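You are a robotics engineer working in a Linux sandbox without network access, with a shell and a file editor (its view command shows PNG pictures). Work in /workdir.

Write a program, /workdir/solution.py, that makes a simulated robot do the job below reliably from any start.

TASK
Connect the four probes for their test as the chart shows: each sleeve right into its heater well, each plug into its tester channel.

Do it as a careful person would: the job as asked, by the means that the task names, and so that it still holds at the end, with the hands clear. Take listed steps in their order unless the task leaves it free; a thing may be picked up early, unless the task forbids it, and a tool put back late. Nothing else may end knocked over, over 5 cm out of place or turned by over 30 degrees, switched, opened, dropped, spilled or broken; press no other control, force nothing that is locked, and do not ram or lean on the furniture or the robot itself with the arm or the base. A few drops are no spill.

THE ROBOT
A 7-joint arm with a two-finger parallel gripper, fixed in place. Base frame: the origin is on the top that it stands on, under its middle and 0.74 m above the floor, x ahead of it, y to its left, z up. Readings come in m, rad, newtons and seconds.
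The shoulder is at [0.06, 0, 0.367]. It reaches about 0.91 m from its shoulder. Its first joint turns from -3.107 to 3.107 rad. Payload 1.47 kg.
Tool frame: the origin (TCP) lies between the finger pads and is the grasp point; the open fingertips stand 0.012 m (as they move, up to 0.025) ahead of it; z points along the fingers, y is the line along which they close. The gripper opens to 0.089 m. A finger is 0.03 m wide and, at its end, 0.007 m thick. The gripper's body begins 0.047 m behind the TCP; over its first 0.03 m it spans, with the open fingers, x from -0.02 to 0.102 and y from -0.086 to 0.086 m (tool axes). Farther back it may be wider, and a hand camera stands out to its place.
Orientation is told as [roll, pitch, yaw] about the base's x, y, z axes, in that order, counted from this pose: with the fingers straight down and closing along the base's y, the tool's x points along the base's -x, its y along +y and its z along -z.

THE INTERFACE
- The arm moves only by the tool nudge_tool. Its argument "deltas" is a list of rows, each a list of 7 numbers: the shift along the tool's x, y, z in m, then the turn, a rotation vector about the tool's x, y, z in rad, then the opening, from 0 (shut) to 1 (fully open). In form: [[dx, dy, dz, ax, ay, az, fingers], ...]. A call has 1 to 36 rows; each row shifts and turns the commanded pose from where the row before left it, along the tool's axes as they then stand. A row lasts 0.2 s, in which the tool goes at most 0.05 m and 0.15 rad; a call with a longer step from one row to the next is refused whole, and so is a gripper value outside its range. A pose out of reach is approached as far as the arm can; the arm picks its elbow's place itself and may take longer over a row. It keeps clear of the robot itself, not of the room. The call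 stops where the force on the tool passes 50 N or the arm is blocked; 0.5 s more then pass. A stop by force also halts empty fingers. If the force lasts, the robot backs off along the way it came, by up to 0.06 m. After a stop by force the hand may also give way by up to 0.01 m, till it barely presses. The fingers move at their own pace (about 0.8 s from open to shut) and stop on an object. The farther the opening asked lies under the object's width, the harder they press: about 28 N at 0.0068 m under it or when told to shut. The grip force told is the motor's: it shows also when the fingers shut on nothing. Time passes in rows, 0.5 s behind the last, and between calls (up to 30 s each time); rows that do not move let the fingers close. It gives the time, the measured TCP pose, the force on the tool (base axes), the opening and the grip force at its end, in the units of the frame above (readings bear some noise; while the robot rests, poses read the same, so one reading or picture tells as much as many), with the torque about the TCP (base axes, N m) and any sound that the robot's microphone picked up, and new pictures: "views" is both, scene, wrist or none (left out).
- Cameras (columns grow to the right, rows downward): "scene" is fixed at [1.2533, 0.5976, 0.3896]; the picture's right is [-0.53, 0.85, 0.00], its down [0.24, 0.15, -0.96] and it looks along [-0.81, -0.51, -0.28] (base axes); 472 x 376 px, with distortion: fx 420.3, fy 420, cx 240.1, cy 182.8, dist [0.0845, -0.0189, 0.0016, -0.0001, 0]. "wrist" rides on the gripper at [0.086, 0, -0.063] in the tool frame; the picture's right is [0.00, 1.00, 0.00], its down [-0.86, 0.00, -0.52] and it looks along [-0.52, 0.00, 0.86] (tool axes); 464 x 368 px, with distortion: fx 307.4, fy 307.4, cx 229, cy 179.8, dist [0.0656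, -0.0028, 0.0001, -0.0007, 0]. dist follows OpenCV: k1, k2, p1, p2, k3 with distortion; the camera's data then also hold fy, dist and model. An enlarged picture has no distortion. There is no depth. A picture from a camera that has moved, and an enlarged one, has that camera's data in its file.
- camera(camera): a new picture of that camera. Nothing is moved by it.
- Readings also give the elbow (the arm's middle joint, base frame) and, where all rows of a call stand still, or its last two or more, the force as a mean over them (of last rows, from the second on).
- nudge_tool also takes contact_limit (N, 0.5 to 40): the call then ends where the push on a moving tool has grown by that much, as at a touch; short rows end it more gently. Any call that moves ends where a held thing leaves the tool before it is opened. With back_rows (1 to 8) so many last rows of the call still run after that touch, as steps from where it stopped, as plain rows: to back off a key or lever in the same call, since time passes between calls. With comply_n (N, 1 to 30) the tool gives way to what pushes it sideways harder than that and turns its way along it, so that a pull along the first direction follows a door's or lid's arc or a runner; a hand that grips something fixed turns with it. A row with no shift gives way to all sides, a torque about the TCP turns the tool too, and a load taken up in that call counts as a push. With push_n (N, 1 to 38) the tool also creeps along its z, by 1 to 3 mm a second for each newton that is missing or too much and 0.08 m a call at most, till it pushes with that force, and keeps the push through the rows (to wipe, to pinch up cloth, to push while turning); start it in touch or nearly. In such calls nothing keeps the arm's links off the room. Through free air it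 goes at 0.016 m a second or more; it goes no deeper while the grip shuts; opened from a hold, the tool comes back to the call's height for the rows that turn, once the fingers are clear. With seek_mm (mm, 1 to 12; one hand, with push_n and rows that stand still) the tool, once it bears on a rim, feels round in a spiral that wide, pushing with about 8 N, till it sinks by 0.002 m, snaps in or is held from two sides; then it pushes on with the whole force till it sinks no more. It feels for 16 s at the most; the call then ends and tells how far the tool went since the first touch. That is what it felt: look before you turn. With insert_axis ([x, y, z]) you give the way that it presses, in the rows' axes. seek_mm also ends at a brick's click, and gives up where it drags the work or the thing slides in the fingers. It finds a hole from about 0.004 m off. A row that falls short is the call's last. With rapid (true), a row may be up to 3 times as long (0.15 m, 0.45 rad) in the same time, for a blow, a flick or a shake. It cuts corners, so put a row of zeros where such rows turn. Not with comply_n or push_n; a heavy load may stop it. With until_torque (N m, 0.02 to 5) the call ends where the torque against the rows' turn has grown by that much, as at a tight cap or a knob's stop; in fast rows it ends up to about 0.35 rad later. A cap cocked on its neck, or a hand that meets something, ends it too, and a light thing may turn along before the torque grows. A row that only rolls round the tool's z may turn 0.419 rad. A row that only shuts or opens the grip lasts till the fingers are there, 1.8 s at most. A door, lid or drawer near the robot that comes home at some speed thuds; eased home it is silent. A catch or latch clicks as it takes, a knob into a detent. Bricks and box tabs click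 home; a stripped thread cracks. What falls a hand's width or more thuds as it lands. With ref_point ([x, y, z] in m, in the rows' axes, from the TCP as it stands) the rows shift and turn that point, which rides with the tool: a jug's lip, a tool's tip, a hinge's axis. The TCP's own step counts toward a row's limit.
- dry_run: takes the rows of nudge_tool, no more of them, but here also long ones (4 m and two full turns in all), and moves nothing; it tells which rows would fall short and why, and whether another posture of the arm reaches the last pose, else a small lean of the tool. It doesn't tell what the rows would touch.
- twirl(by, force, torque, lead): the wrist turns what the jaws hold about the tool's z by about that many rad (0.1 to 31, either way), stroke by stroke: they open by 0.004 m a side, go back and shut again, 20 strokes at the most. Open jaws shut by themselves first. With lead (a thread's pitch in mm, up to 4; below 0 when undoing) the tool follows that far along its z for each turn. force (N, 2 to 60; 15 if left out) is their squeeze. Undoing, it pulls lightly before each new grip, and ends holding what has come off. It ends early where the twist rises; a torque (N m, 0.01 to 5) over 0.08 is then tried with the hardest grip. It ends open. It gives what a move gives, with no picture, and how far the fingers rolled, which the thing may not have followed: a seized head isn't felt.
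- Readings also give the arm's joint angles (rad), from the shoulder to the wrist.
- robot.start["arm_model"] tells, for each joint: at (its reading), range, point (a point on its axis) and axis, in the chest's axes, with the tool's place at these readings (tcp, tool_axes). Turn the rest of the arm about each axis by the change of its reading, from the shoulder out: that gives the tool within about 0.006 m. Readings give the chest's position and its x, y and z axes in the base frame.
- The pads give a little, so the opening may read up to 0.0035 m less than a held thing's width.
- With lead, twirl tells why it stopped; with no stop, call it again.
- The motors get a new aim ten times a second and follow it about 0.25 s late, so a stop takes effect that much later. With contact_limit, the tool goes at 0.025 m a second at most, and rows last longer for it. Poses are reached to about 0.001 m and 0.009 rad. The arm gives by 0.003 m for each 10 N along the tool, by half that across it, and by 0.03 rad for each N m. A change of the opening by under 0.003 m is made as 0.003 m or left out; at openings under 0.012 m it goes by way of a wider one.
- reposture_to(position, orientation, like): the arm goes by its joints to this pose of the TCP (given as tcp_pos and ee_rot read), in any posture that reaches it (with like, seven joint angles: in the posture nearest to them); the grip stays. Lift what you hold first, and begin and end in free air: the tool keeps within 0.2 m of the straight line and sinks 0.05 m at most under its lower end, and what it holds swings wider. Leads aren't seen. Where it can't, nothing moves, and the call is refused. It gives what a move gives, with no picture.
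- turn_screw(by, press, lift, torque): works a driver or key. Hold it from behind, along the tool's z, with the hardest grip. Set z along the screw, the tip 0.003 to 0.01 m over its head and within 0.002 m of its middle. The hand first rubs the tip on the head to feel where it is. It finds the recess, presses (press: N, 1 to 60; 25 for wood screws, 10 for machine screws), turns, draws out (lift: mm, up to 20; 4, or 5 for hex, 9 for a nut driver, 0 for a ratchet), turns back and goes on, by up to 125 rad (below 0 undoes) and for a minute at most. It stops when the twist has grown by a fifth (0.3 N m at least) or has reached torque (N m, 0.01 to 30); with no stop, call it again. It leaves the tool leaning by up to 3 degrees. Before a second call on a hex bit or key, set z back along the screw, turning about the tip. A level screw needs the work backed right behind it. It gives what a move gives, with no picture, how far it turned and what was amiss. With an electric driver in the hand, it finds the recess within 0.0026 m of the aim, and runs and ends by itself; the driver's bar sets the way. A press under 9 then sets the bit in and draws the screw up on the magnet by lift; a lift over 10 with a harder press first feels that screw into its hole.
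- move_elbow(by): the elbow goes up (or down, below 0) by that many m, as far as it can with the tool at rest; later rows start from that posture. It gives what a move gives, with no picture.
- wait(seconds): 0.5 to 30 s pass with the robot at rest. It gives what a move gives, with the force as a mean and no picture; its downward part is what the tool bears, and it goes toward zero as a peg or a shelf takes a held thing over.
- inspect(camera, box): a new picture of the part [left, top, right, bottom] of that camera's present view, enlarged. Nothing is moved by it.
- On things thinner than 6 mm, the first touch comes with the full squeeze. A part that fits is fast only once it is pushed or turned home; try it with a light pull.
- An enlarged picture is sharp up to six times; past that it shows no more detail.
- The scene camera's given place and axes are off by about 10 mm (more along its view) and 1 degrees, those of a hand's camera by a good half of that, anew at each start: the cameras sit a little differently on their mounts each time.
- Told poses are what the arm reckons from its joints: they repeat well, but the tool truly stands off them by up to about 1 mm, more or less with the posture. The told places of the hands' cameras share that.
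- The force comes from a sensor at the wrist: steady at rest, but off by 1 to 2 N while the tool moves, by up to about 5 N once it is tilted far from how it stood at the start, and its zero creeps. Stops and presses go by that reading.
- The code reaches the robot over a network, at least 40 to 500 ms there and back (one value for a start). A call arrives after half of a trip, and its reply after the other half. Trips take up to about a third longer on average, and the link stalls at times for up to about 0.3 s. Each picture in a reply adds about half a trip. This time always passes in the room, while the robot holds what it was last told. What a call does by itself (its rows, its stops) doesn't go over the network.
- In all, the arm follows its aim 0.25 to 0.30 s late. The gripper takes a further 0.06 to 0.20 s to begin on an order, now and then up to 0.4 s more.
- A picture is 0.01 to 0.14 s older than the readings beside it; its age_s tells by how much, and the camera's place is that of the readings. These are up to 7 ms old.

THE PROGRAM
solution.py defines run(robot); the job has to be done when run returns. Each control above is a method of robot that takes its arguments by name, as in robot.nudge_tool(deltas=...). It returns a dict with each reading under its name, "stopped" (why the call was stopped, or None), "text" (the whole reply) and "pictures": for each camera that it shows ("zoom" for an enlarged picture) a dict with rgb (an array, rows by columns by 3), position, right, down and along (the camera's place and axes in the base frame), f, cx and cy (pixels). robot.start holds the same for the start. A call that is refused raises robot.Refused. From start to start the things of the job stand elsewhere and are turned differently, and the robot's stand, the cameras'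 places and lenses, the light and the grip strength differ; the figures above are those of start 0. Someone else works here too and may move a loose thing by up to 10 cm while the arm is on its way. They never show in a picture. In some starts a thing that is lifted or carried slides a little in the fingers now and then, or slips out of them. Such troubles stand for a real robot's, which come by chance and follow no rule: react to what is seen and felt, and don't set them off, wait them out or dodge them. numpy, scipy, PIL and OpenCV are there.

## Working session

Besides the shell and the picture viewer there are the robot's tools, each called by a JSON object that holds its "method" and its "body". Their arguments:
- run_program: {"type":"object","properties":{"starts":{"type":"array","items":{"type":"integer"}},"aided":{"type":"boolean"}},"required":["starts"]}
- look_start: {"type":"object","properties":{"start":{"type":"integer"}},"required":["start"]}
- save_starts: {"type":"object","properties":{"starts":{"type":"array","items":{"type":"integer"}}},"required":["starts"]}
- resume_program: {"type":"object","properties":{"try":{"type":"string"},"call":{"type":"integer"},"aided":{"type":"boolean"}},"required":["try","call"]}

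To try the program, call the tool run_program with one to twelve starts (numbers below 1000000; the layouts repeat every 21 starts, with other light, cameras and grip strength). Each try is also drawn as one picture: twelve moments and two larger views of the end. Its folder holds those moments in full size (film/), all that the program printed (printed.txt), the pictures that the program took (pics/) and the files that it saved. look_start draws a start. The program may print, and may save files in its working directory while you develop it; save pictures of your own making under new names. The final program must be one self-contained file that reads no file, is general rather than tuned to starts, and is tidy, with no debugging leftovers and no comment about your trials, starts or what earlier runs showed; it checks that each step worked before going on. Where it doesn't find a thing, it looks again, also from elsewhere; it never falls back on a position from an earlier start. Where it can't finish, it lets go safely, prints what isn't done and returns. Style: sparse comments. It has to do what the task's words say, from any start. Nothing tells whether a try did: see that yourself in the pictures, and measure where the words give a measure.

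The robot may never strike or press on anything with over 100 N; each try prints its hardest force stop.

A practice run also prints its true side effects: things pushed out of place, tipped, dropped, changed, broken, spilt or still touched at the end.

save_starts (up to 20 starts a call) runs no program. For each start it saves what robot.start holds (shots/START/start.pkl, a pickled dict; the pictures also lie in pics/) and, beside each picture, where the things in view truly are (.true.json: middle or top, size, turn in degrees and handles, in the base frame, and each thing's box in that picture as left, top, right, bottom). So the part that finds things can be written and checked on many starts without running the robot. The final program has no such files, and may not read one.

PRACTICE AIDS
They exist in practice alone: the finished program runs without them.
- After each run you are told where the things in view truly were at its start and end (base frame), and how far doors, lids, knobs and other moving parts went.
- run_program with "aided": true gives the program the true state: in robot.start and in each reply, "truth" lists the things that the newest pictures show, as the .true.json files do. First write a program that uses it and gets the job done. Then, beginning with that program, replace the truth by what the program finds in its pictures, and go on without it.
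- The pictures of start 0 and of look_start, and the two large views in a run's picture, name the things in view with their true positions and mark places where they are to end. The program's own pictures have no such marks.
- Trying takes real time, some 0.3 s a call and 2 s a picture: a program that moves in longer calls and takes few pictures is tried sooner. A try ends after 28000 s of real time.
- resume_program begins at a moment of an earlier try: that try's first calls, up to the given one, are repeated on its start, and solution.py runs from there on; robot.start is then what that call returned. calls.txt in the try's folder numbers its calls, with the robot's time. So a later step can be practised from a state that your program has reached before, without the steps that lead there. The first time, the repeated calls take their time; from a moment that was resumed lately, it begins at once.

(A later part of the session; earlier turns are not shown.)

```bash
cd /workdir; cat dev/p1_core.py
```

```text
"""Connects four probes between a heater block and a tester, as their chart shows."""
import itertools
from collections import Counter, namedtuple

import cv2
import numpy as np
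from scipy import ndimage
from scipy.optimize import least_squares
from scipy.spatial import cKDTree
from scipy.spatial.transform import Rotation

deg = np.radians
UP = np.array([0.0, 0.0, 1.0])
FINGERS_DOWN = np.diag([-1.0, 1.0, -1.0])
FULL_GAP, CRUISE = 0.089, 0.16
HOLE_PITCH, HOLE_Z = 0.04, 0.045
BENCH_HALF, BENCH_DEPTH = 0.5, 0.305
COLOURS, KINDS = ("red", "blue", "green", "yellow"), ("sleeve", "plug")
HANDLE_LENGTH, HANDLE_HALF, CHAMFER, RELIEF = 0.030, 0.0065, 0.0022, 0.009
METAL_LENGTH = {"sleeve": 0.032, "plug": 0.0137}
METAL_RADIUS = {"sleeve": 0.00375, "plug": 0.0016}
LEAD_LENGTH = 0.39
FINGERTIP, FINGER_HALF, FINGER_THICK = 0.0255, 0.015, 0.007
LEAN, GRIP_BACK, GRIP_REACH, HOVER, CARRY = deg(6), 0.020, 0.0185, 0.06, 0.09


class Setback(Exception):
    """A step that did not work."""


def unit(v):
    return v / np.linalg.norm(v)


def wrap(angle):
    return (angle + np.pi) % (2 * np.pi) - np.pi


def level(heading):
    return np.array([np.cos(heading), np.sin(heading), 0.0])


def turn(vector):
    return cv2.Rodrigues(np.asarray(vector, float))[0]


def turn_of(matrix):
    return Rotation.from_matrix(matrix).as_rotvec()


def attitude(heading, lean=0.0, roll=0.0):
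    """Tool axes: the camera looks toward heading, the hand leans back by lean and to the right by roll."""
    return turn([0, 0, heading]) @ turn([roll, 0, 0]) @ turn([0, -lean, 0]) @ FINGERS_DOWN


def heading_of(rot):
    return np.arctan2(-rot[0, 1], rot[1, 1])


def at_height(point, z):
    return np.array([point[0], point[1], z])


def raised(point, z):
    return at_height(point, max(point[2], z))


class Chain:
    """Kinematics of the arm."""

    def __init__(self, start):
        model, chest = start["arm_model"], np.array(start["chest position"])
        self.zero, self.range = np.array(model["at"]), np.array(model["range"])
        self.points, self.axes = np.array(model["point"]) + chest, np.array(model["axis"])
        self.tcp, self.frame = np.array(model["tcp"]) + chest, np.array(model["tool_axes"]).T

    def forward(self, joints):
        rot, shift, points, axes = np.eye(3), np.zeros(3), [], []
        for point, axis, angle in zip(self.points, self.axes, joints - self.zero):
            points.append(rot @ point + shift)
            axes.append(rot @ axis)
            rot = rot @ turn(axis * angle)
            shift = points[-1] - rot @ point
        tcp, axes = rot @ self.tcp + shift, np.array(axes)
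        return tcp, rot @ self.frame, np.vstack([np.cross(axes, tcp - np.array(points)).T, axes.T])

    def bearing(self, pos):
        return np.arctan2(pos[1] - self.points[0, 1], pos[0] - self.points[0, 0])

    def solve(self, pos, rot):
        """Joint angles with the elbow up, or None where the pose is not comfortably reached."""
        bearing = self.bearing(pos)
        joints = np.array([bearing, 0.5, 0.0, 2.0, 0.0, 0.8, wrap(bearing - np.pi - heading_of(rot))])
        free = [0, 1, 3, 4, 5, 6]
        for _ in range(25):
            tcp, frame, jac = self.forward(joints)
            error = np.r_[pos - tcp, cv2.Rodrigues(rot @ frame.T)[0].ravel()]
            if np.abs(error).max() < 5e-4:
                inside = (joints > self.range[:, 0] + 0.06) & (joints < self.range[:, 1] - 0.06)
                return joints if inside.all() and 0.62 < joints[3] < 3.05 else None
            jac = jac[:, free]
            step = np.linalg.solve(jac.T @ jac + 1e-4 * np.eye(6), jac.T @ error)
            joints[free] += step * min(1.0, 0.5 / np.abs(step).max())
        return None


class Arm:
    """Absolute moves on top of the relative rows."""

    def __init__(self, robot):
        self.robot, self.chain, self.snaps = robot, Chain(robot.start), 0
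        self.read(robot.start)
        self.aim, self.aim_rot, self.opening = self.pos, self.rot, self.gap

    def read(self, reply):
        self.reply = reply #D
        self.pos = np.array(reply["tcp_pos"])
        self.rot = Rotation.from_euler("xyz", reply["ee_rot"]).as_matrix() @ FINGERS_DOWN
        self.gap, self.joints = reply["finger_gap"], np.array(reply["joint angles"])
        self.wrench = np.array([reply["contact_force"], reply["torque"]])
        self.stopped = reply["stopped"]
        self.snaps += "snap" in reply["text"]

    def rows(self, pos, rot, step):
        shift, spin = pos - self.aim, turn_of(self.aim_rot.T @ rot)
        count = int(max(1, np.ceil(np.linalg.norm(shift) / step), np.ceil(np.linalg.norm(spin) / 0.13)))
        fingers = min(1.0, self.opening / FULL_GAP)
        frames = [self.aim_rot @ turn(spin * i / count) for i in range(count)]
        return [[float(v) for v in (*(frame.T @ shift / count), *(spin / count), fingers)] for frame in frames]

    def move(self, pos=None, rot=None, opening=None, step=0.04, rest=0, **options):
        """Goes straight to a pose; tells whether it got there."""
        pos = self.aim if pos is None else np.array(pos, float)
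        rot = self.aim_rot if rot is None else rot
        self.opening = self.opening if opening is None else opening
        rows = self.rows(pos, rot, step)
        rows += [[0.0] * 6 + rows[-1][6:]] * rest
        options = {name: value for name, value in options.items() if value is not None}
        for i in range(0, len(rows), 36):
            self.read(self.robot.nudge_tool(deltas=rows[i:i + 36], **options))
            if self.stopped:
                break
        there = (not self.stopped and "push_n" not in options and np.linalg.norm(self.pos - pos) < 0.004
                 and np.linalg.norm(turn_of(self.rot @ rot.T)) < 0.03)
        if not there:
            pos, rot = self.pos, self.rot
        elif rest:
            pos, rot = (pos + self.pos) / 2, turn(turn_of(self.rot @ rot.T) / 2) @ rot
        self.aim, self.aim_rot = pos, rot
        return there

    def give(self, shift, spin=np.zeros(3), lever=np.zeros(3)):
        """A small step in contact, turning about the point at lever from the TCP."""
        self.move(self.aim + shift + lever - turn(spin) @ lever, turn(spin) @ self.aim_rot, step=0.003, rest=1)

    def repose(self, pos, rot):
        """Goes through free air to a pose, in the posture with the elbow up."""
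        joints = self.chain.solve(pos, rot)
        if joints is None:
            return False
        angles = Rotation.from_matrix(rot @ FINGERS_DOWN).as_euler("xyz")
        try:
            self.read(self.robot.reposture_to(position=[float(v) for v in pos], orientation=angles.tolist(),
                                              like=joints.tolist()))
        except self.robot.Refused:
            return False
        self.aim, self.aim_rot = self.pos, self.rot
        return np.linalg.norm(self.pos - pos) < 0.01

    def spin_to(self, pos, rot, joints):
        """The change of heading to that pose on the way that the last joint's range allows."""
        rough = self.chain.bearing(pos) - joints[6] - self.chain.bearing(self.aim) + self.joints[6]
        return rough + wrap(heading_of(rot) - heading_of(self.aim_rot) - rough)

    def sweep(self, pos, rot, **options):
        """Like move, but turns the long way round where it has to."""
        joints = self.chain.solve(pos, rot)
        spin = 0.0 if joints is None else self.spin_to(pos, rot, joints)
        if abs(spin) > 2.5 and not self.move((self.aim + pos) / 2, turn([0, 0, spin / 2]) @ self.aim_rot, **options):
            return False
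        return self.move(pos, rot, **options)

    def fly(self, pos, rot, opening=None):
        """Takes the empty hand over the things to a pose; tells whether it got there."""
        joints = self.chain.solve(pos, rot)
        if joints is None:
            return False
        if self.aim[2] < CRUISE - 0.01:
            self.move(at_height(self.aim, CRUISE))
        # Folded up, the arm swings its elbow about in long turns unless it goes by its joints.
        if max(joints[3], self.joints[3]) > 2.8 and np.abs(joints - self.joints)[[0, 6]].max() > 0.9:
            self.move(raised(self.aim, CRUISE + 0.07))
            self.repose(raised(pos, CRUISE + 0.07), rot)
        there = self.sweep(raised(pos, CRUISE), rot, opening=opening, step=0.048)
        if not there or np.abs(self.joints - joints)[[0, 2, 6]].max() > 0.4:
            there = self.repose(raised(pos, CRUISE), rot) or there
        return there and self.move(pos, rot, rest=1)


class View:
    """A picture with its camera; mount holds the turn and shift by which the told camera is off."""

    def __init__(self, picture, mount):
        self.rgb, self.mount = np.ascontiguousarray(picture["rgb"]), mount
        self.height, self.width = self.rgb.shape[:2]
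        self.told_pos = np.array(picture["position"], float)
        u, _, v = np.linalg.svd(np.array([picture["right"], picture["down"], picture["along"]], float))
        self.told_axes = u @ v
        self.focal = np.array([picture["f"], picture.get("fy", picture["f"])])
        self.middle = np.array([picture["cx"], picture["cy"]])
        self.dist = np.array(picture.get("dist", np.zeros(5)), float)

    @property
    def pose(self):
        return self.pos, self.axes.T

    @property
    def pos(self):
        return self.told_pos + self.mount[3:] @ self.told_axes

    @property
    def axes(self):
        return turn(self.mount[:3]) @ self.told_axes

    def bend(self, xy):
        k1, k2, p1, p2, k3 = self.dist
        x, y = xy[..., 0], xy[..., 1]
        r2 = np.minimum(x * x + y * y, 2.0)
        gain = 1 + r2 * (k1 + r2 * (k2 + r2 * k3))
        return np.stack([x * gain + 2 * p1 * x * y + p2 * (r2 + 2 * x * x),
                         y * gain + p1 * (r2 + 2 * y * y) + 2 * p2 * x * y], -1)

    def project(self, points):
        local = (np.asarray(points) - self.pos) @ self.axes.T
        return self.bend(local[..., :2] / np.maximum(local[..., 2:], 1e-3)) * self.focal + self.middle

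    def rays(self, pixels):
        bent = (np.asarray(pixels, float) - self.middle) / self.focal
        xy = bent
        for _ in range(6):
            xy = xy + bent - self.bend(xy)
        return np.concatenate([xy, np.ones_like(xy[..., :1])], -1) @ self.axes

    def on_plane(self, pixels, point, normal=UP):
        rays = self.rays(pixels)
        return self.pos + rays * (((point - self.pos) @ normal) / (rays @ normal))[..., None]

    def scale(self, point):
        return self.focal[0] / ((point - self.pos) @ self.axes[2])

    def inside(self, pixels, margin=0):
        return ((pixels >= margin) & (pixels <= [self.width - 1 - margin, self.height - 1 - margin])).all(-1)

    def sample(self, points, image=None):
        return lookup(self.rgb if image is None else image, self.project(points))


def lookup(image, pixels):
    grid = np.asarray(pixels, np.float32)
    flat = grid if grid.ndim == 3 else grid.reshape(1, -1, 2)
    values = cv2.remap(image, flat[..., 0], flat[..., 1], cv2.INTER_LINEAR, borderMode=cv2.BORDER_CONSTANT)
    return values.reshape(grid.shape[:-1] + image.shape[2:])


class Eye:
    """The wrist camera."""

    def __init__(self, robot, arm):
        self.robot, self.arm, self.mount = robot, arm, np.zeros(6)
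        self.plain = View(robot.start["pictures"]["wrist"], self.mount)
        self.offset = arm.rot.T @ (self.plain.told_pos - arm.pos)
        self.tilt = self.plain.told_axes @ arm.rot

    def foresee(self, pos, rot):
        """The camera as it would stand with the tool at that pose."""
        self.plain.told_pos, self.plain.told_axes = pos + rot @ self.offset, self.tilt @ rot.T
        return self.plain

    def tool_for(self, rot, target, distance, row=0.0):
        """Tool position that shows target at that distance, row radians below the picture's middle."""
        axes = self.tilt @ rot.T
        return target - distance * (np.cos(row) * axes[2] + np.sin(row) * axes[1]) - rot @ self.offset

    def look(self, points=None, margin=10):
        """A picture, enlarged around the points if there are any."""
        if points is None:
            return View(self.robot.camera(camera="wrist")["pictures"]["wrist"], self.mount)
        plain = self.foresee(self.arm.pos, self.arm.rot)
        pixels, size = plain.project(points).reshape(-1, 2), np.array([plain.width, plain.height])
        low, high = pixels.min(0) - margin, pixels.max(0) + margin
        span = size * np.clip(((high - low) / size).max(), 1 / 6, 1)
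        if span[0] > 0.85 * size[0]:
            return self.look()
        corner = np.clip((low + high - span) / 2, 0, size - span)
        box = [int(round(v)) for v in (*corner, *(corner + span))]
        return View(self.robot.inspect(camera="wrist", box=box)["pictures"]["zoom"], self.mount)
```

```bash
cd /workdir; sed -n 1,420p dev/p5_job.py
```

```text
Grip = namedtuple("Grip", "pos rot opening point heading behind")
HANDLE_GAP, LEAD_GAP = (0.005, 0.0195), (0.0015, 0.0075)
HEMMED, STROKE = 0.075, 0.06
# Solids by two corners: the chart and the shelf in the bench's terms; the robot's plate, column and post.
ROOM = ((-0.4, -0.4, 0), (0.4, -0.09, 0.37)), ((0.52, 0.28, 0), (1, 1, 1))
STAND = ((-0.1, -0.1, 0), (0.142, 0.215, 0.1)), ((0, -0.08, 0), (0.135, 0.08, 0.45)), ((-0.2, 0.1, 0), (0, 0.24, 1))


def hand_points(opening):
    """Points that fill the fingers, the gripper and its camera, in the tool's axes."""
    half = opening / 2
    blocks = ((-0.014, 0.014, half + FINGER_THICK, 0.005, FINGERTIP), (-0.016, 0.016, half + 0.018, -0.02, 0.005),
              (-0.019, 0.019, half + 0.036, -0.044, -0.02), (-0.019, 0.019, half + 0.0505, -0.08, -0.044),
              (0.02, 0.11, 0.045, -0.1, -0.045), (-0.04, 0.04, 0.055, -0.2, -0.08))
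    return np.vstack([np.stack(np.meshgrid(np.linspace(x0, x1, 4), np.linspace(-y, y, 5), np.linspace(z0, z1, 6)), -1)
                      .reshape(-1, 3) for x0, x1, y, z0, z1 in blocks])


def gap_to(points, low, high):
    return np.linalg.norm(points - np.clip(points, low, high), axis=1).min()


def grip_pose(point, rot, opening, floor):
    """Tool position that has the point between the fingers, their lowest corner no lower than floor."""
    lowest = (point[2] + FINGERTIP * rot[2, 2] - FINGER_HALF * abs(rot[2, 0])
              - (opening / 2 + FINGER_THICK) * abs(rot[2, 1]))
    return point - rot[:, 2] * max(GRIP_REACH, (lowest - floor) / rot[2, 2])


def other_kind(kind):
    return KINDS[1 - KINDS.index(kind)]


def apart(points, point):
    return np.linalg.norm((points - point)[..., :2], axis=-1)


def flat(points, origin, heading):
    """Distances along a heading and across it."""
    return np.abs((points - origin) @ np.array([level(heading), level(heading + np.pi / 2)]).T).T


class Station:
    """The arm, its camera and the fixed things: finds the boxes and reads the chart."""

    def __init__(self, robot):
        self.arm = Arm(robot)
        self.eye = Eye(robot, self.arm)
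        self.boxes, self.wiring, self.placed, self.bench = {}, {}, set(), None

    def look_at(self, target, heading, lean, distance, row=0.0, points=None, margin=10):
        """A picture of the target from that side, or None where the arm cannot go there."""
        rot = attitude(heading, lean)
        pos = self.eye.tool_for(rot, target, distance, row)
        return self.eye.look(points, margin) if self.arm.fly(pos, rot, FULL_GAP) else None

    def set_up(self):
        self.arm.move([self.arm.pos[0], max(self.arm.pos[1], 0.1), 0.4], opening=FULL_GAP)
        for heading, y, x in itertools.product(deg([-90, -60, -120]), (0.27, 0.37, 0.17), (0.55, 0.4, 0.66)):
            if self.arm.fly(np.array([x, y, 0.27]), attitude(heading, deg(25))):
                self.boxes.update({kind: box for kind, (box, _) in find_boxes(self.eye.look()).items()})
            if len(self.boxes) == 2:
                labels = self.measure_boxes()
                if labels:
                    return self.read_chart(labels)
                self.boxes, self.eye.mount[:] = {}, 0
        raise Setback("the holes of the heater and the tester were not found")

    def view_holes(self, kind):
        """Sightings of a box's holes that agree, from several sides, and the labels over the holes."""
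        box, rows, agreed, labels = self.boxes[kind], [], [], None
        face = box.corners((-0.08, 0, HOLE_Z - 0.01), (0.08, 0, HOLE_Z + 0.045))
        for aside, lean, distance in ((0, 25, 0.26), (-35, 10, 0.24), (0, -5, 0.3), (35, 10, 0.24), (0, 10, 0.18),
                                      (15, 35, 0.22), (-15, 0, 0.2), (-20, 30, 0.3), (20, 15, 0.3)):
            view = self.look_at(box.middle, box.heading + deg(aside), deg(lean), distance, 0.0, face, 6)
            found = view and find_boxes(view).get(kind)
            if found:
                rows.append((view, *found))
                middle = np.median([row[1].middle for row in rows], 0)
                agreed = [row for row in rows if np.linalg.norm(row[1].middle - middle) < 0.015]
                labels = next((l for l in (read_labels(*row[:2]) for row in agreed) if l is not None), None)
            if len(agreed) >= 5 and labels is not None:
                break
        return [(view, kind, pixels) for view, _, pixels in agreed], labels if len(agreed) >= 3 else None

    def measure_boxes(self):
        """Places the boxes and the camera exactly; gives the labels of the holes, or None if it failed."""
        sightings, labels = [], {}
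        for kind in KINDS:
            seen, labels[kind] = self.view_holes(kind)
            if labels[kind] is None:
                return None
            sightings += seen
        miss = calibrate(self.boxes, sightings, self.eye.mount)
        say("rms", round(miss * 1000, 2), len(sightings), self.eye.mount, [(b.middle, round(wrap(b.heading), 4)) for b in self.boxes.values()]) #D
        self.bench = Box((self.boxes["sleeve"].middle + self.boxes["plug"].middle) / 2, self.boxes["sleeve"].heading)
        return labels if miss < 0.001 else None

    def read_chart(self, labels):
        """Reads the chart from one side after another until two readings agree."""
        bench, readings = self.bench, []
        across, up = np.meshgrid(np.arange(-0.42, 0.42, 0.001), np.arange(0.2, -0.2, -0.001))
        sheet = bench.at(0, -0.2, 0.17) + across[..., None] * bench.right + up[..., None] * (0.87 * UP + 0.5 * bench.inward)
        for right, (lean, distance) in itertools.product((0, 0.1, -0.1, 0.2, -0.2), ((30, 0.5), (18, 0.46), (35, 0.56))):
            view = self.look_at(bench.at(right, -0.18, 0.17), bench.heading, deg(lean), distance, deg(-3))
            wiring = view and read_chart(view.sample(sheet), labels)
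            say("chart", wiring and list(wiring.values())) #D
            if wiring and wiring in readings:
                self.wiring = wiring
                return
            readings.append(wiring)
        raise Setback("the chart could not be read")

    def home(self, key):
        """An end as it sits when it is right in its hole."""
        box = self.boxes[key[1]]
        return End(*key, box.holes[self.wiring[key]], turn(box.heading * UP))

    def clear_of_boxes(self, point, distance):
        return point - self.bench.inward * max(0.0, distance - self.bench.local(point)[1])

    def sight(self, view):
        solids = [box.corners((-0.1, -0.11, 0), (0.1, 0.004, 0.118)) for box in self.boxes.values()]
        solids += [Box(self.home(key).front, self.bench.heading).corners((-0.009, 0, 0.036), (0.009, 0.036, 0.054))
                   for key in self.placed]
        return Sight(view, self.bench, solids)

    def clearance(self, pos, rot, opening, own=None):
        """How near the hand would come to the boxes, the chart, the shelf, the robot and the ends in their holes."""
        points = pos + hand_points(opening) @ rot.T
        gaps = [gap_to(box.local(points), (-0.096, -0.11, 0), (0.096, 0, 0.115)) for box in self.boxes.values()]
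        gaps += [gap_to(self.bench.local(points), *solid) for solid in ROOM] + [gap_to(points, *solid) for solid in STAND]
        gaps += [gap_to(Box(self.home(key).front, self.bench.heading).local(points), (-0.007, 0, 0), (0.007, 0.045, 0.052))
                 for key in self.placed - {own}]
        return min(gaps)

    def allows(self, pos, rot, opening):
        """The joint angles for a pose that is clear and can be reached from above, else None."""
        if min(self.clearance(pos + rise * UP, rot, opening) for rise in (0, 0.03)) < 0.003:
            return None
        above = self.arm.chain.solve(pos + HOVER * UP, rot)
        return None if above is None or abs(above[6]) > 2.96 else self.arm.chain.solve(pos, rot)


class Job(Station):
    """Takes the ends to their holes, and shifts those that cannot be taken where they lie."""

    def __init__(self, robot):
        super().__init__(robot)
        self.sights, self.loose, self.proud = [], {}, {}
        self.setbacks, self.used, self.stuck, self.missed, self.last = Counter(), Counter(), set(), [], None
        self.random = np.random.default_rng(0)

    def survey(self):
        """Looks over the table in front of the boxes and notes the loose ends."""
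        self.sights, self.loose = [], {}
        shift = self.random.uniform(-1, 1, 2) * min(0.06, 0.02 * sum(self.setbacks.values()))
        for x in (0.33, 0.66):
            middle = self.bench.at(0, 0.17 + shift[1], 0)
            view = self.look_at(np.array([x + shift[0], middle[1], 0]), self.bench.heading, deg(-20), 0.44, deg(-9))
            if view:
                tag(f"survey") #D
                self.sights.append(self.sight(view))
        for end, sight in sorted(((e, s) for s in self.sights for e in s.ends), key=lambda pair: -pair[0].match):
            key = end.colour, end.kind
            if key not in self.placed and key not in self.loose:
                self.loose[key] = end, sight
        say("loose", *[f"{k[0][0]}{k[1][0]}({e.front[0]*1000:.0f},{self.bench.local(e.front)[1]*1000:.0f},{np.degrees(e.heading):.0f})" for k, (e, _) in self.loose.items()]) #D

    def look_down(self, point):
        """A sight of the table round a point, from as nearly straight above as the arm reaches, or None."""
        patch = at_height(point, 0) + np.array([[0.085, 0.085, 0], [-0.085, -0.085, 0]])
        for inward, aside, distance in itertools.product((0, 0.05, -0.06, 0.1, 0.17), (0, -60, -90), (0.29, 0.4)):
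            rot = attitude(self.bench.heading + deg(aside), deg(-20))
            above = self.clear_of_boxes(at_height(point, 0), 0.06) - inward * level(self.arm.chain.bearing(point))
            pos = self.eye.tool_for(rot, above, distance, deg(-11))
            joints = self.arm.chain.solve(pos, rot)
            fine = joints is not None and joints[3] < 2.9 and self.clearance(pos, rot, FULL_GAP) > 0.02
            if fine and self.arm.fly(pos, rot, FULL_GAP):
                view = self.eye.look(patch, 0)
                tag("down") #D
                return self.sight(view)
        return None

    def handle_grips(self, end, sight, flips=(0, 1)):
        """Yields (grip, whether the end can go to its hole in that grip), the best first."""
        others = np.vstack([spots for colour, spots in sight.spots.items() if colour != end.colour])
        own = sight.spots[end.colour]
        leads = np.vstack([others, own[flat(own, end.front, end.heading)[1] > 0.012]])
        along, across = flat(others, end.middle, end.heading)
        over = others[(along < 0.014) & (across < 0.004)]
        bodies, options = sight.bodies_beside(end), []
        for skew, flip, roll, back, slack in itertools.product(
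                deg([0, -10, 10, -20, 20]), flips, deg([0, -10, 10, -18, 18]), (GRIP_BACK, 0.031, 0.003), (0.014, 0.007)):
            heading, point = end.heading + skew + np.pi * flip, end.at(-back)
            opening = 2 * HANDLE_HALF + slack + HANDLE_LENGTH * abs(np.sin(skew)) + 0.005 * abs(roll)
            aside = point + level(heading + np.pi / 2) * np.tan(roll) * point[2]

            def meets(points, margin):
                along, across = flat(points, aside, heading)
                return ((along < FINGER_HALF + margin) & (across < opening / 2 + FINGER_THICK + margin)).any()

            if meets(over, 0.002) or meets(bodies, HANDLE_HALF):
                continue
            floor = 0.0048 if meets(leads, 0.001) else 0.0012 - 0.003 * abs(roll)
            rot = attitude(heading, 0 if flip else LEAN + np.clip(end.pitch, 0, 0.3), roll)
            pos = grip_pose(point, rot, opening, floor)
            depth = FINGERTIP - np.linalg.norm(pos - point)
            if depth > -0.0015:
                fit = not flip and back == GRIP_BACK and depth > 0.0015 and abs(roll) < deg(12)
                cost = abs(skew) + abs(roll) + (0.014 - slack) * 10 + (floor > 0.002) * 0.3 + (not fit) * 1.5
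                options.append((cost, Grip(pos, rot, opening, point, heading - np.pi * flip, back), fit, flip))
        for _, grip, fit, flip in sorted(options, key=lambda option: option[0]):
            joints = self.allows(grip.pos, grip.rot, grip.opening)
            if joints is not None and (flip or joints[6] < 2.3):
                facing = wrap(self.arm.chain.bearing(grip.pos) - np.pi - self.bench.heading)
                yield grip, fit and abs(joints[6] - facing) < deg(165)

    def lead_grip(self, key, sight, near=None):
        """A grip on a free stretch of the lead that lies on the table, as near to that end as can be, or None."""
        points, end, other = sight.leads[key[0]], self.loose.get(key, [None])[0], self.partner(key)
        good = np.ones(len(points), bool) if near is None else apart(points, near) < 0.07
        for point in self.missed[-3:]:
            good &= apart(points, point) > 0.025
        if other and (other.colour, other.kind) in self.placed:
            good &= apart(points, other.front) > 0.14
        if not good.any():
            return None
        origin = end.front if end else other.front if other else points[0]
        behind = apart(points, origin) if end else LEAD_LENGTH + 0.07 - apart(points, origin)
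        others = np.vstack([spots for colour, spots in sight.spots.items() if colour != key[0]])
        rank = np.abs(behind - 0.06) + self.random.uniform(0, 0.02 * self.setbacks[key] + 1e-4, len(points))
        for i in np.flatnonzero(good)[np.argsort(rank[good])][::2]:
            stretch = points[apart(points, points[i]) < 0.014]
            point = stretch.mean(0)
            way = np.linalg.svd(stretch - point, full_matrices=False)[2][0]
            way *= np.sign(way @ (origin - point if end else point - origin)) or 1
            heading = np.arctan2(way[1], way[0])
            own = sight.spots[key[0]]
            along, across = flat(np.vstack([others, own[flat(own, point, heading)[1] > 0.0065]]), point, heading)
            if len(stretch) < 15 or ((along < FINGER_HALF + 0.002) & (across < 0.017)).any():
                continue
            for flip in (0, 1):
                pos, rot = at_height(point, FINGERTIP - 0.001), attitude(heading + np.pi * flip)
                joints = self.allows(pos, rot, 0.022 if near is None else 0.016)
                if joints is not None and abs(joints[6]) < 2.4:
                    return Grip(pos, rot, 0.016, point, heading, behind[i])
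        return None

    def partner(self, key):
        """The other end of the same probe, if it is known."""
        other = key[0], other_kind(key[1])
        return self.home(other) if other in self.placed else self.loose.get(other, [None])[0]

    def landing(self, key, grip, towed):
        """(Cost, tool pose) for laying the gripped probe down with its end free, in reach and turned right, or None.

        A towed end, far along the lead, is also drawn some way toward the grip.
        """
        busy = [s.spots[colour] for s in self.sights for colour in COLOURS if colour != key[0]]
        busy += [e.at(np.linspace(0, METAL_LENGTH[e.kind], 5)) for k, (e, _) in self.loose.items() if k[0] != key[0]]
        busy = cKDTree(np.vstack(busy + [[[9, 9, 9]]])[:, :2])
        other, chain = self.partner(key), self.arm.chain
        right, out, spin = (v.ravel() for v in np.meshgrid(
            np.arange(-0.4, 0.4, 0.015), np.arange(0.1, 0.26, 0.015), deg(np.arange(-90, 91, 15))))
        fronts = at_height(self.bench.middle, 0) + np.outer(right, self.bench.right) - np.outer(out, self.bench.inward)
        ways = np.array([level(grip.heading + s) for s in spin])
        ahead = min(grip.behind, 0.12)
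        points = fronts - ways * ahead
        line = fronts[:, None] + ways[:, None] * np.linspace(-0.05, 0.02, 8)[:, None]
        room = busy.query(line[..., :2])[0].min(1)
        travel = apart(points, grip.point)
        sideways = np.abs(np.cross(ways, points - grip.point)[:, 2])
        cost = (travel + 0.06 * np.abs(spin) + 8 * np.maximum(0.03 + 0.05 * ahead - room, 0)
                + 4 * ahead * (sideways + ahead * np.abs(spin)))
        if towed:
            distance = apart(grip.point, towed.front)
            cost += 3 * np.maximum(min(distance - 0.12, 0.08) + distance - apart(points, towed.front), 0)
            cost += 2 * np.maximum(0.15 - self.bench.local(points)[:, 1], 0) * (distance > 0.15)
        cost += self.random.uniform(0, 0.05 * self.setbacks[key] + 1e-4, len(cost))
        good = (apart(fronts, chain.points[0]) < 0.69) & (fronts[:, 0] > 0.22) & (travel + 0.05 * np.abs(spin) > 0.03)
        good &= np.abs(self.bench.local(points)[:, 1] - 0.17) < 0.1
        if other:
            span = apart(points, other.at(-0.09))
            cost += 0.15 * (1 - (ways * (points - other.at(-0.09))).sum(1) / span)
            if (other.colour, other.kind) in self.placed:
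                good &= span < LEAD_LENGTH - 0.06 - grip.behind
        bearing = chain.bearing(points.T)
        last = wrap(bearing - np.pi - grip.heading - spin)
        good &= (last > -2.85) & (last < 1.0)
        good &= np.abs(chain.solve(grip.pos, grip.rot)[6] + bearing - chain.bearing(grip.pos) - spin) < 2.9
        cost += 0.1 * np.maximum(np.abs(last + 1.0) - 1.55, 0)
        for i in np.flatnonzero(good)[np.argsort(cost[good])][:400]:
            twist = turn(spin[i] * UP)
            pos, rot = at_height(points[i], grip.point[2]) + twist @ (grip.pos - grip.point), twist @ grip.rot
            again = at_height(fronts[i] - ways[i] * GRIP_BACK, 0.028)
            poses = (again, attitude(grip.heading + spin[i], LEAN), 0.04), (pos, rot, 0.025)
            if all(self.allows(*pose) is not None for pose in poses):
                say("  landing", fronts[i], np.degrees([grip.heading + spin[i], spin[i]]), "room", room[i], "behind", grip.behind) #D
                return cost[i] + 0.5 * abs(rot[2, 1]), (pos, rot)
        return None

    def hover(self, grip):
        if not self.arm.fly(grip.pos + HOVER * UP, grip.rot, grip.opening):
            raise Setback("the arm did not get there")

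    def close(self, grip, least, most):
        """Comes down on a grip and shuts the fingers on something of about the right width."""
        arm = self.arm
        arm.move(grip.pos + 0.025 * UP, grip.rot, grip.opening, contact_limit=8, step=0.005, rest=1)
        if not arm.stopped:
            arm.move(grip.pos, grip.rot, contact_limit=4, step=0.002)
        say("  down", (arm.pos - grip.pos) * 1000, arm.stopped and arm.stopped[:30], arm.wrench[0]) #D
        if np.linalg.norm(arm.pos - grip.pos) > 0.0055:
            raise Setback("something is in the fingers' way")
        arm.move(opening=0, rest=3)
        say("  gap", arm.gap) #D
        if not least < arm.gap < most:
            arm.move(opening=grip.opening, rest=2)
            raise Setback("the fingers did not close on it")

    def carry(self, pos, rot, limit=10, **options):
        """Moves what is held, gently, and sees that it still is; tells whether it got there."""
        gap = self.arm.gap
        there = self.arm.sweep(pos, rot, **{"step": 0.01, "contact_limit": limit, **options})
        if not there: say("  short", (self.arm.pos - pos) * 1000, self.arm.wrench[0], self.arm.stopped and self.arm.stopped[:60]) #D
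        if self.arm.gap < 0.6 * gap:
            say("  LOST", gap, self.arm.gap, self.arm.pos, self.arm.stopped) #D
            raise Setback("it slipped out of the fingers")
        return there

    def bring_over(self, pos, rot):
        """Lifts what is held and takes it over pos, turning it only well clear of the boxes."""
        here, facing = at_height(self.arm.aim, CARRY), self.arm.aim_rot
        near, far = self.clear_of_boxes(here, 0.09), self.clear_of_boxes(at_height(pos, CARRY), 0.09)
        for place, frame in ((here, facing), (near, facing), (far, rot), (at_height(pos, CARRY), rot)):
            moves = np.linalg.norm(place - self.arm.aim) > 0.003 or np.linalg.norm(turn_of(frame @ self.arm.rot.T)) > 0.03
            if moves and not self.carry(place, frame):
                raise Setback("its lead is caught")

    def lay(self, pos, rot):
        self.bring_over(pos, rot)
        self.carry(pos + 0.002 * UP, rot, 4, step=0.004)
        self.arm.move(opening=0.022, rest=2)

    def let_go(self):
        """Sets down what is held, opens and rises."""
        arm = self.arm
        if arm.opening == 0:
            if arm.gap > 0.0015:
                arm.move(self.clear_of_boxes(arm.aim, 0.08), contact_limit=10)
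                arm.move(at_height(arm.aim, 0.028), contact_limit=4, step=0.004)
            arm.move(opening=0.022, rest=2)
        arm.move(raised(arm.aim, CRUISE), step=0.02)

    def shift(self, key, grips, width, towed=None):
        """Lays a probe's end somewhere better in one of the grips; tells whether there was a place for it."""
        plans = [(*plan, grip) for grip in grips if (plan := self.landing(key, grip, towed))]
        if not plans:
            return False
        _, place, grip = min(plans, key=lambda plan: plan[0])
        say("  shift", place[0], np.degrees(heading_of(grip.rot)).round(), grip.behind, grip.rot[2, 1].round(2), grip.pos[2].round(4)) #D
        self.hover(grip)
        self.close(grip, *width)
        self.lay(*place)
        return True

    def take(self, end, sight, grip):
        """Grips an end by its handle; gives it as it is held, with the picture that shows it so."""
        arm = self.arm
        self.hover(grip)
        view = self.eye.look(end.at(np.array([-0.05, 0.05])) + [[0, 0, -0.006], [0, 0, 0.04]], 12)
        ray = (sight.view.pos - end.middle) / (sight.view.pos - end.middle)[2]
        fronts = end.front + np.outer(np.arange(-0.002, 0.045, 0.001), ray)
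        score = cover(view, end.colour, fronts, np.array([end.frame] * len(fronts)))
        end = End(end.colour, end.kind, fronts[score > score.max() - 0.05].mean(0), end.frame)
        end = fit_end([sight.view, view], end, (0.003, 0.003, 0.003, 0, 0.1, 0.05))
        tag("near", end); say("  near", end.front * 1000, np.degrees([end.heading, end.pitch]), round(end.match, 2), score.max().round(2)) #D
        if abs(end.pitch) < 0.11:
            height = end.middle[2] if end.middle[2] > HANDLE_HALF + 0.0027 else HANDLE_HALF
            end.front, end.frame = view.on_plane(view.project(end.front), height * UP), turn(end.heading * UP)
        end = fit_end([view], end, (0.001, 0.001, 0, 0, 0, 0.02))
        if end.match < 0.3:
            raise Setback("it is no longer where it was")
        grip = next((g for g, fit in self.handle_grips(end, sight) if fit), None)
        if grip is None:
            raise Setback("it cannot be taken as it lies")
        self.close(grip, 0.011, 0.015)
        frame = turn(heading_of(arm.rot) * UP) @ turn([0, -end.pitch, 0])
        middle = end.middle - arm.rot[:, 1] * ((end.middle - arm.pos) @ arm.rot[:, 1])
        held = End(end.colour, end.kind, middle + frame[:, 0] * HANDLE_LENGTH / 2, frame)
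        view = self.eye.look(held.at(np.array([-0.045, METAL_LENGTH[held.kind] + 0.04])), 3)
        seen = fit_end([view], held, (0.001, 0.001, 0, 0, 0, 0), True)
        tag("grip", seen); say("  grip", (seen.tip - held.tip) @ held.frame * 1000, np.degrees(held.pitch).round(1), round(seen.match, 2)) #D
        return seen if np.linalg.norm(seen.tip - held.tip) < 0.0025 else held, view

    def poise(self, key, axis, tip):
        """Tool axes that point the held end at its hole; axis and tip are in the tool's axes."""
        home, lean = self.home(key), np.arctan2(axis[2], -axis[0])
        for extra, roll in itertools.product(deg([0, 2, 4]), deg([0, 8, -8, 16, -16])):
            rot = attitude(home.heading, lean + extra, roll)
            pos = home.tip - rot @ tip
            ways = (0.01 * level(self.arm.chain.bearing(pos)), CARRY * UP / 2 - 0.07 * home.frame[:, 0])
            if self.clearance(pos, rot, 0.014, key) > 0.0008 and all(self.arm.chain.solve(pos + way, rot) is not None for way in ways):
                return rot
        raise Setback("it cannot go into its hole as it is held")

    def present(self, key, held, view):
        """Brings a held end before its hole; gives the tool's axes, the tip in these axes, and the hole."""
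        arm, home = self.arm, self.home(key)
        axis, tip = arm.rot.T @ held.frame[:, 0], arm.rot.T @ (held.tip - arm.pos)
        for attempt in range(4):
            rot = self.poise(key, axis, tip)
            pos = home.at(-0.016) - 0.004 * UP - rot @ tip
            if attempt == 0:
                self.bring_over(pos, rot)
            if not self.carry(pos, rot, 8, rest=1):
                raise Setback("the way to the hole is barred")
            expected = held.carried(view.pose, self.eye.foresee(arm.pos, arm.rot).pose)
```

```bash
cd /workdir; sed -n 420,680p dev/p5_job.py
```

```text
            expected = held.carried(view.pose, self.eye.foresee(arm.pos, arm.rot).pose)
            view = self.eye.look(np.array([expected.at(-0.045), home.front + 0.012 * UP]), 3)
            held = held_end(view, expected)
            tag("poise", held); say("  poise", (held.tip - expected.tip) @ expected.frame * 1000, np.degrees(held.pitch).round(1), arm.gap, arm.wrench[0]) #D
            axis, tip = arm.rot.T @ held.frame[:, 0], arm.rot.T @ (held.tip - arm.pos)
            if held.match < 0.2 or abs(held.pitch) > 0.5 or (held.middle - arm.pos) @ arm.rot[:, 2] > FINGERTIP:
                raise Setback("it has slid too far in the fingers")
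            if abs(held.pitch - expected.pitch) < 0.05 and np.linalg.norm(held.tip - expected.tip) < 0.003:
                return self.poise(key, axis, tip), tip, hole_seen(view, home)
        raise Setback("it keeps sliding in the fingers")

    def feed(self, key, rot, tip, hole, unloaded):
        """Pushes a held end on in short steps, yielding sideways so that it does not bind; gives how deep it got."""
        arm, inward, snaps = self.arm, self.home(key).frame[:, 0], self.arm.snaps
        for _ in range(60):
            force, torque = arm.wrench - unloaded
            push, depth = -force @ inward, (arm.pos + arm.rot @ tip - hole) @ inward
            missing = METAL_LENGTH[key[1]] - depth
            lever = arm.rot @ tip - inward * depth / 2
            moment = torque - np.cross(lever, force)
            moment -= np.clip(moment, -0.06, 0.06)
            trace(f"{depth*1000:.1f}:{push:.0f}", (arm.pos + arm.rot @ tip - hole) * 1000, force, torque - np.cross(lever, force), turn_of(arm.rot @ rot.T) * 1000, arm.snaps - snaps, arm.gap, arm.stopped) #D
            enough = 8 if depth < 0.004 else 4 if arm.snaps > snaps else 28 if missing > 0.001 else 22
            if push > enough or missing < -0.005 or arm.gap < 0.008 or arm.stopped:
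                break
            rot = turn(np.clip(0.08 * moment, -0.015, 0.015)) @ rot
            step = 0.002 if depth < 0.004 else 0.003 if push > 3 else 0.004
            arm.give(step * inward + 0.0002 * (force + push * inward), turn_of(rot @ arm.rot.T) / 2, lever)
        say("  feed", (arm.pos + arm.rot @ tip - hole)[[0, 2]] * 1000, "snap" if arm.snaps > snaps else "NOSNAP", arm.stopped or "") #D
        for _ in range(8):
            force = arm.wrench[0] - unloaded[0]
            if np.linalg.norm(force) < 2.5:
                break
            arm.give(0.0003 * force + 0.0002 * (force @ inward) * inward)
        return depth

    def insert(self, key, rot, tip, hole):
        """Puts a held end into its hole, feeling for it where it does not enter at once."""
        arm, inward = self.arm, self.home(key).frame[:, 0]
        for attempt, lower in enumerate((0, 0, 0.002, -0.002)):
            self.carry(hole - 0.003 * inward - lower * UP - rot @ tip, rot, 15, step=0.005, rest=1)
            self.carry(hole - 0.002 * inward - lower * UP - rot @ tip, rot, 15, rest=1)
            unloaded = arm.wrench
            if attempt:
                self.carry(arm.aim, rot, None, push_n=9, seek_mm=4, insert_axis=(rot.T @ inward).tolist(), rest=2)
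                say("  seek", (arm.pos + arm.rot @ tip - hole) * 1000, arm.stopped and arm.stopped[:70]) #D
                arm.give(-0.001 * inward)
            if self.feed(key, rot, tip, hole, unloaded) > 0.005:
                return
            self.eye.look(np.array([arm.pos + arm.rot @ tip - 0.08 * inward, hole + 0.012 * UP]), 3); tag("jam") #D
            self.carry(arm.aim - 0.008 * inward, arm.aim_rot, 20)
        raise Setback("it would not go into its hole")

    def release(self):
        self.arm.move(opening=0.021, rest=2)
        self.arm.move(self.arm.aim - 0.003 * self.bench.inward)

    def connect(self, key, end, sight):
        grip, fit = next(self.handle_grips(end, sight), (None, False)) if end else (None, False)
        if not fit or not self.due(key):
            return False
        held, view = self.take(end, sight, grip)
        source = self.arm.pos, self.arm.rot
        try:
            self.insert(key, *self.present(key, held, view))
        except Setback:
            if self.arm.gap > 0.008:
                self.lay(*source)
            raise
        self.placed.add(key)
        self.release()
        return True

    def press_home(self, key):
        """Grips an end that stands out of its hole and pushes it on."""
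        arm, end, home = self.arm, self.proud[key], self.home(key)
        rot = self.poise(key, *(attitude(0, LEAN).T @ v for v in (
            level(0), level(0) * (METAL_LENGTH[key[1]] + GRIP_BACK) + attitude(0, LEAN)[:, 2] * GRIP_REACH)))
        point = end.at(-GRIP_BACK)
        grip = Grip(point - rot[:, 2] * GRIP_REACH, rot, 0.024, point, home.heading, GRIP_BACK)
        self.hover(grip)
        unloaded = arm.wrench
        self.close(grip, 0.011, 0.016)
        self.feed(key, rot, arm.rot.T @ (end.tip - arm.pos), home.front, unloaded)
        self.release()

    def check(self, kind):
        """Looks which ends stick in a box, and which of them are not right in."""
        box, keys = self.boxes[kind], [key for key in self.wiring if key[1] == kind]
        row = box.corners((-0.07, 0, HOLE_Z - 0.01), (0.07, 0.07, HOLE_Z + 0.01))
        found = {}
        for aside, lean in ((0, 8), (-25, 0), (25, 15), (-50, 10)):
            view = self.look_at(box.at(0, 0.02, HOLE_Z), box.heading + deg(aside), deg(lean), 0.22, 0.0, row, 6)
            for key in keys:
                if view and key not in found:
                    found.update({key: end for end in [end_in_hole(view, self.home(key))] if end})
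            if view and all(key in found for key in keys if key in self.placed):
                break
        self.placed = self.placed - set(keys) | set(found)
        self.proud = {key: end for key, end in {**self.proud, **found}.items()
                      if key in self.placed and self.boxes[key[1]].local(end.front)[1] > 0.002}

    def close_look(self, key):
        """An end as seen from above and that sight, if it lies in reach."""
        end = self.loose.get(key, [None])[0]
        sight = end and apart(end.middle, self.arm.chain.points[0]) < 0.76 and self.look_down(end.middle)
        near = [e for e in sight.ends if e.colour == key[0] and apart(e.middle, end.middle) < 0.06] if sight else []
        if not near:
            if sight and self.setbacks[key] % 2 == 0:
                raise Setback("it is no longer where it was")
            return None, None
        end = min(near, key=lambda e: e.kind != key[1])
        if (key[0], end.kind) in self.placed:
            end.kind = key[1]
        grip, fit = next(self.handle_grips(end, sight), (None, False)); say("  above", key, end.kind, end.front[:2] * 1000, round(np.degrees(end.heading)), round(end.match, 2), grip and (grip.pos[2].round(4), round(grip.opening, 3), grip.behind, np.degrees(wrap(grip.heading - end.heading)).round(), grip.rot[2, 1].round(2)), fit) #D
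        return end, sight

    def due(self, key):
        """A probe's sleeve goes in before its plug, unless that keeps failing."""
        sleeve = key[0], "sleeve"
        return key == sleeve or sleeve in self.placed or self.setbacks[sleeve] > 8

    def shift_handle(self, key, end, sight, towed=None):
        best = [next(self.handle_grips(end, sight, [flip]), None) for flip in (0, 1) if end]
        return self.shift(key, [grip for grip, _ in filter(None, best)], HANDLE_GAP, towed)

    def shift_lead(self, key, *_):
        grip = min(filter(None, (self.lead_grip(key, s) for s in self.sights)), key=lambda g: g.behind, default=None)
        sight = grip and self.look_down(grip.point)
        grip = sight and self.lead_grip(key, sight, grip.point)
        if not grip:
            return False
        say("  lead", grip.point, np.degrees(grip.heading).round(), grip.behind.round(3)) #D
        try:
            return self.shift(key, [grip], LEAD_GAP, self.loose.get(key, [None])[0])
        except Setback:
            self.missed.append(grip.point)
            raise

    def tow(self, key, *_):
        """Draws an end nearer by the probe's other end."""
        end, sight = self.close_look((key[0], other_kind(key[1])))
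        return bool(end) and self.shift_handle((key[0], end.kind), end, sight, self.loose.get(key, [None])[0])

    def strokes(self, end, sight):
        """Yields (position, axes, way) for fingertips set behind a handle or on it, the best first."""
        bodies, options = sight.bodies_beside(end), []
        busy = np.vstack([spots for colour, spots in sight.spots.items() if colour != end.colour] + [[[9, 9, 9]]])
        for heading, back, lean, flip in itertools.product(
                self.bench.heading + deg(np.arange(0, 360, 30)), (0.027, 0.012, 0.007, 0.002, -0.003, -0.008, -0.012),
                deg([4, 8]), (0, 1)):
            way, rot = -level(heading), attitude(heading + np.pi * flip, 0 if flip else lean)
            tip = at_height(end.middle - back * way, 0 if back > 0.02 else 2 * HANDLE_HALF)
            goal, askew = end.middle + 0.03 * way, abs(np.cos(heading - end.heading))
            along, across = flat(bodies, tip, heading)
            out = self.bench.local(goal)[1]
            if askew < 0.75 and out < 0.27 and not ((along < 0.021) & (across < 0.014)).any():
                along, across = flat(bodies, goal, heading)
                cost = (0.3 * askew - 10 * back + lean + 0.1 * flip + 20 * max(0.1 - out, 0)
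                        + 10 * max(0.025 - apart(busy, goal).min(), 0) + ((along < 0.03) & (across < 0.025)).any())
                options.append((cost, tip - FINGERTIP * rot[:, 2], rot, way))
        for _, pos, rot, way in sorted(options, key=lambda option: option[0]):
            if all(self.allows(place, rot, 0) is not None for place in (pos, pos + STROKE * way)):
                yield pos, rot, way

    def stroke(self, key, end, sight):
        """Rolls or pushes a handle aside with the shut fingertips, where there is no room to grip it."""
        pos, rot, way = next(self.strokes(end, sight), [None] * 3) if end else [None] * 3
        if pos is None:
            return False
        arm = self.arm
        self.hover(Grip(pos, rot, 0, *[None] * 3))
        arm.move(pos + 0.02 * UP, contact_limit=6, step=0.005, rest=1)
        if not arm.stopped:
            arm.move(pos - 0.003 * UP, contact_limit=3, step=0.002)
        say("  stroke", (pos + FINGERTIP * rot[:, 2] - end.middle) * 1000, way, "touch", (arm.pos - pos) * 1000) #D
        if arm.pos[2] - pos[2] > 0.016:
            raise Setback("something is in the fingers' way")
        arm.move(arm.aim + STROKE * way, push_n=4, step=0.004)
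        say("  stroked", (arm.pos - pos) * 1000, arm.wrench[0], arm.stopped) #D
        arm.move(arm.aim + 0.004 * way + 0.02 * UP, step=0.01)
        return True

    def advance(self, key):
        """Connects an end or else lays it better, by the first means that fits and has not been used too often."""
        end, sight = self.close_look(key)
        key = (key[0], end.kind) if end else key
        hemmed = end and self.bench.local(end.middle)[1] < HEMMED
        ranks = {self.connect: 0, self.shift_handle: 1.5, self.shift_lead: 3.2, self.tow: 4.1,
                 self.stroke: 1.6 if hemmed else 4.7}
        for means in sorted(ranks, key=lambda m: ranks[m] + self.used[key, m] * (0.5 if m == self.stroke else 1)):
            self.used[key, means] += 1
            if means(key, end, sight):
                self.stuck.clear()
                return
            self.used[key, means] -= 1
        self.stuck.add(key)
        raise Setback("no part of the probe can be gripped")

    def urgency(self, key):
        """Lower for the ends to take first: those close to the boxes, which connected leads would hang over."""
        begun = any(k[0] == key[0] for k in self.placed)
        cost = 0.15 * self.setbacks[key] - 0.35 * begun - 0.2 * (key == self.last) + 1.5 * (key in self.stuck)
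        if key not in self.loose:
            return cost + 0.6 + 2 * (not self.due(key))
        right, out, _ = self.bench.local(self.loose[key][0].middle)
        ready = next(self.handle_grips(*self.loose[key]), (None, False))[1] and self.due(key)
        if out < HEMMED and (abs(right) < 0.25 or self.due(key)) and not ready:
            return cost - 1.0 + out
        nearest = min(self.bench.local(end.middle)[1] for k, (end, _) in self.loose.items() if k[0] == key[0])
        return cost + nearest + 0.04 * (not ready) + 2 * (not self.due(key))

    def step(self):
        """Brings one end nearer to being connected, and looks at the box afterward."""
        proud = [key for key in self.proud if self.setbacks[key] < 4 or len(self.placed) == len(self.wiring)]
        if not proud:
            self.survey()
        key = proud[0] if proud else min((key for key in self.wiring if key not in self.placed), key=self.urgency)
        say(f"== {self.arm.reply['time']:.0f}s", *key, self.setbacks[key], "PROUD" if proud else "", "call", CALLS[0]) #D
        before, failed = set(self.placed), False
        try:
            self.press_home(key) if proud else self.advance(key)
        except Setback as setback:
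            say("  SETBACK", setback) #D
            failed = True
        self.let_go()
        for kind in KINDS:
            if kind == key[1] and (failed or proud) or any(k[1] == kind for k in self.placed - before):
                self.check(kind)
        self.setbacks[key] += failed or key == self.last and key in self.undone()
        self.last = key

    def undone(self):
        return [key for key in itertools.product(COLOURS, KINDS) if key not in self.placed or key in self.proud]

    def work(self):
        self.set_up()
        for _ in range(45):
            self.step()
            if not self.undone():
                for kind in KINDS:
                    self.check(kind)
                if not self.undone():
                    return
        raise Setback("too many steps went wrong")


def run(robot):
    job = Job(robot)
    try:
        job.work()
        outcome = "All four probes are connected as the chart shows."
    except (Setback, robot.Refused) as reason:
        outcome = f"Not done ({reason}). Not connected: {', '.join(' '.join(key) for key in job.undone())}."
    job.let_go()
    job.arm.move(raised(job.arm.aim, 0.25))
    print(outcome)
```

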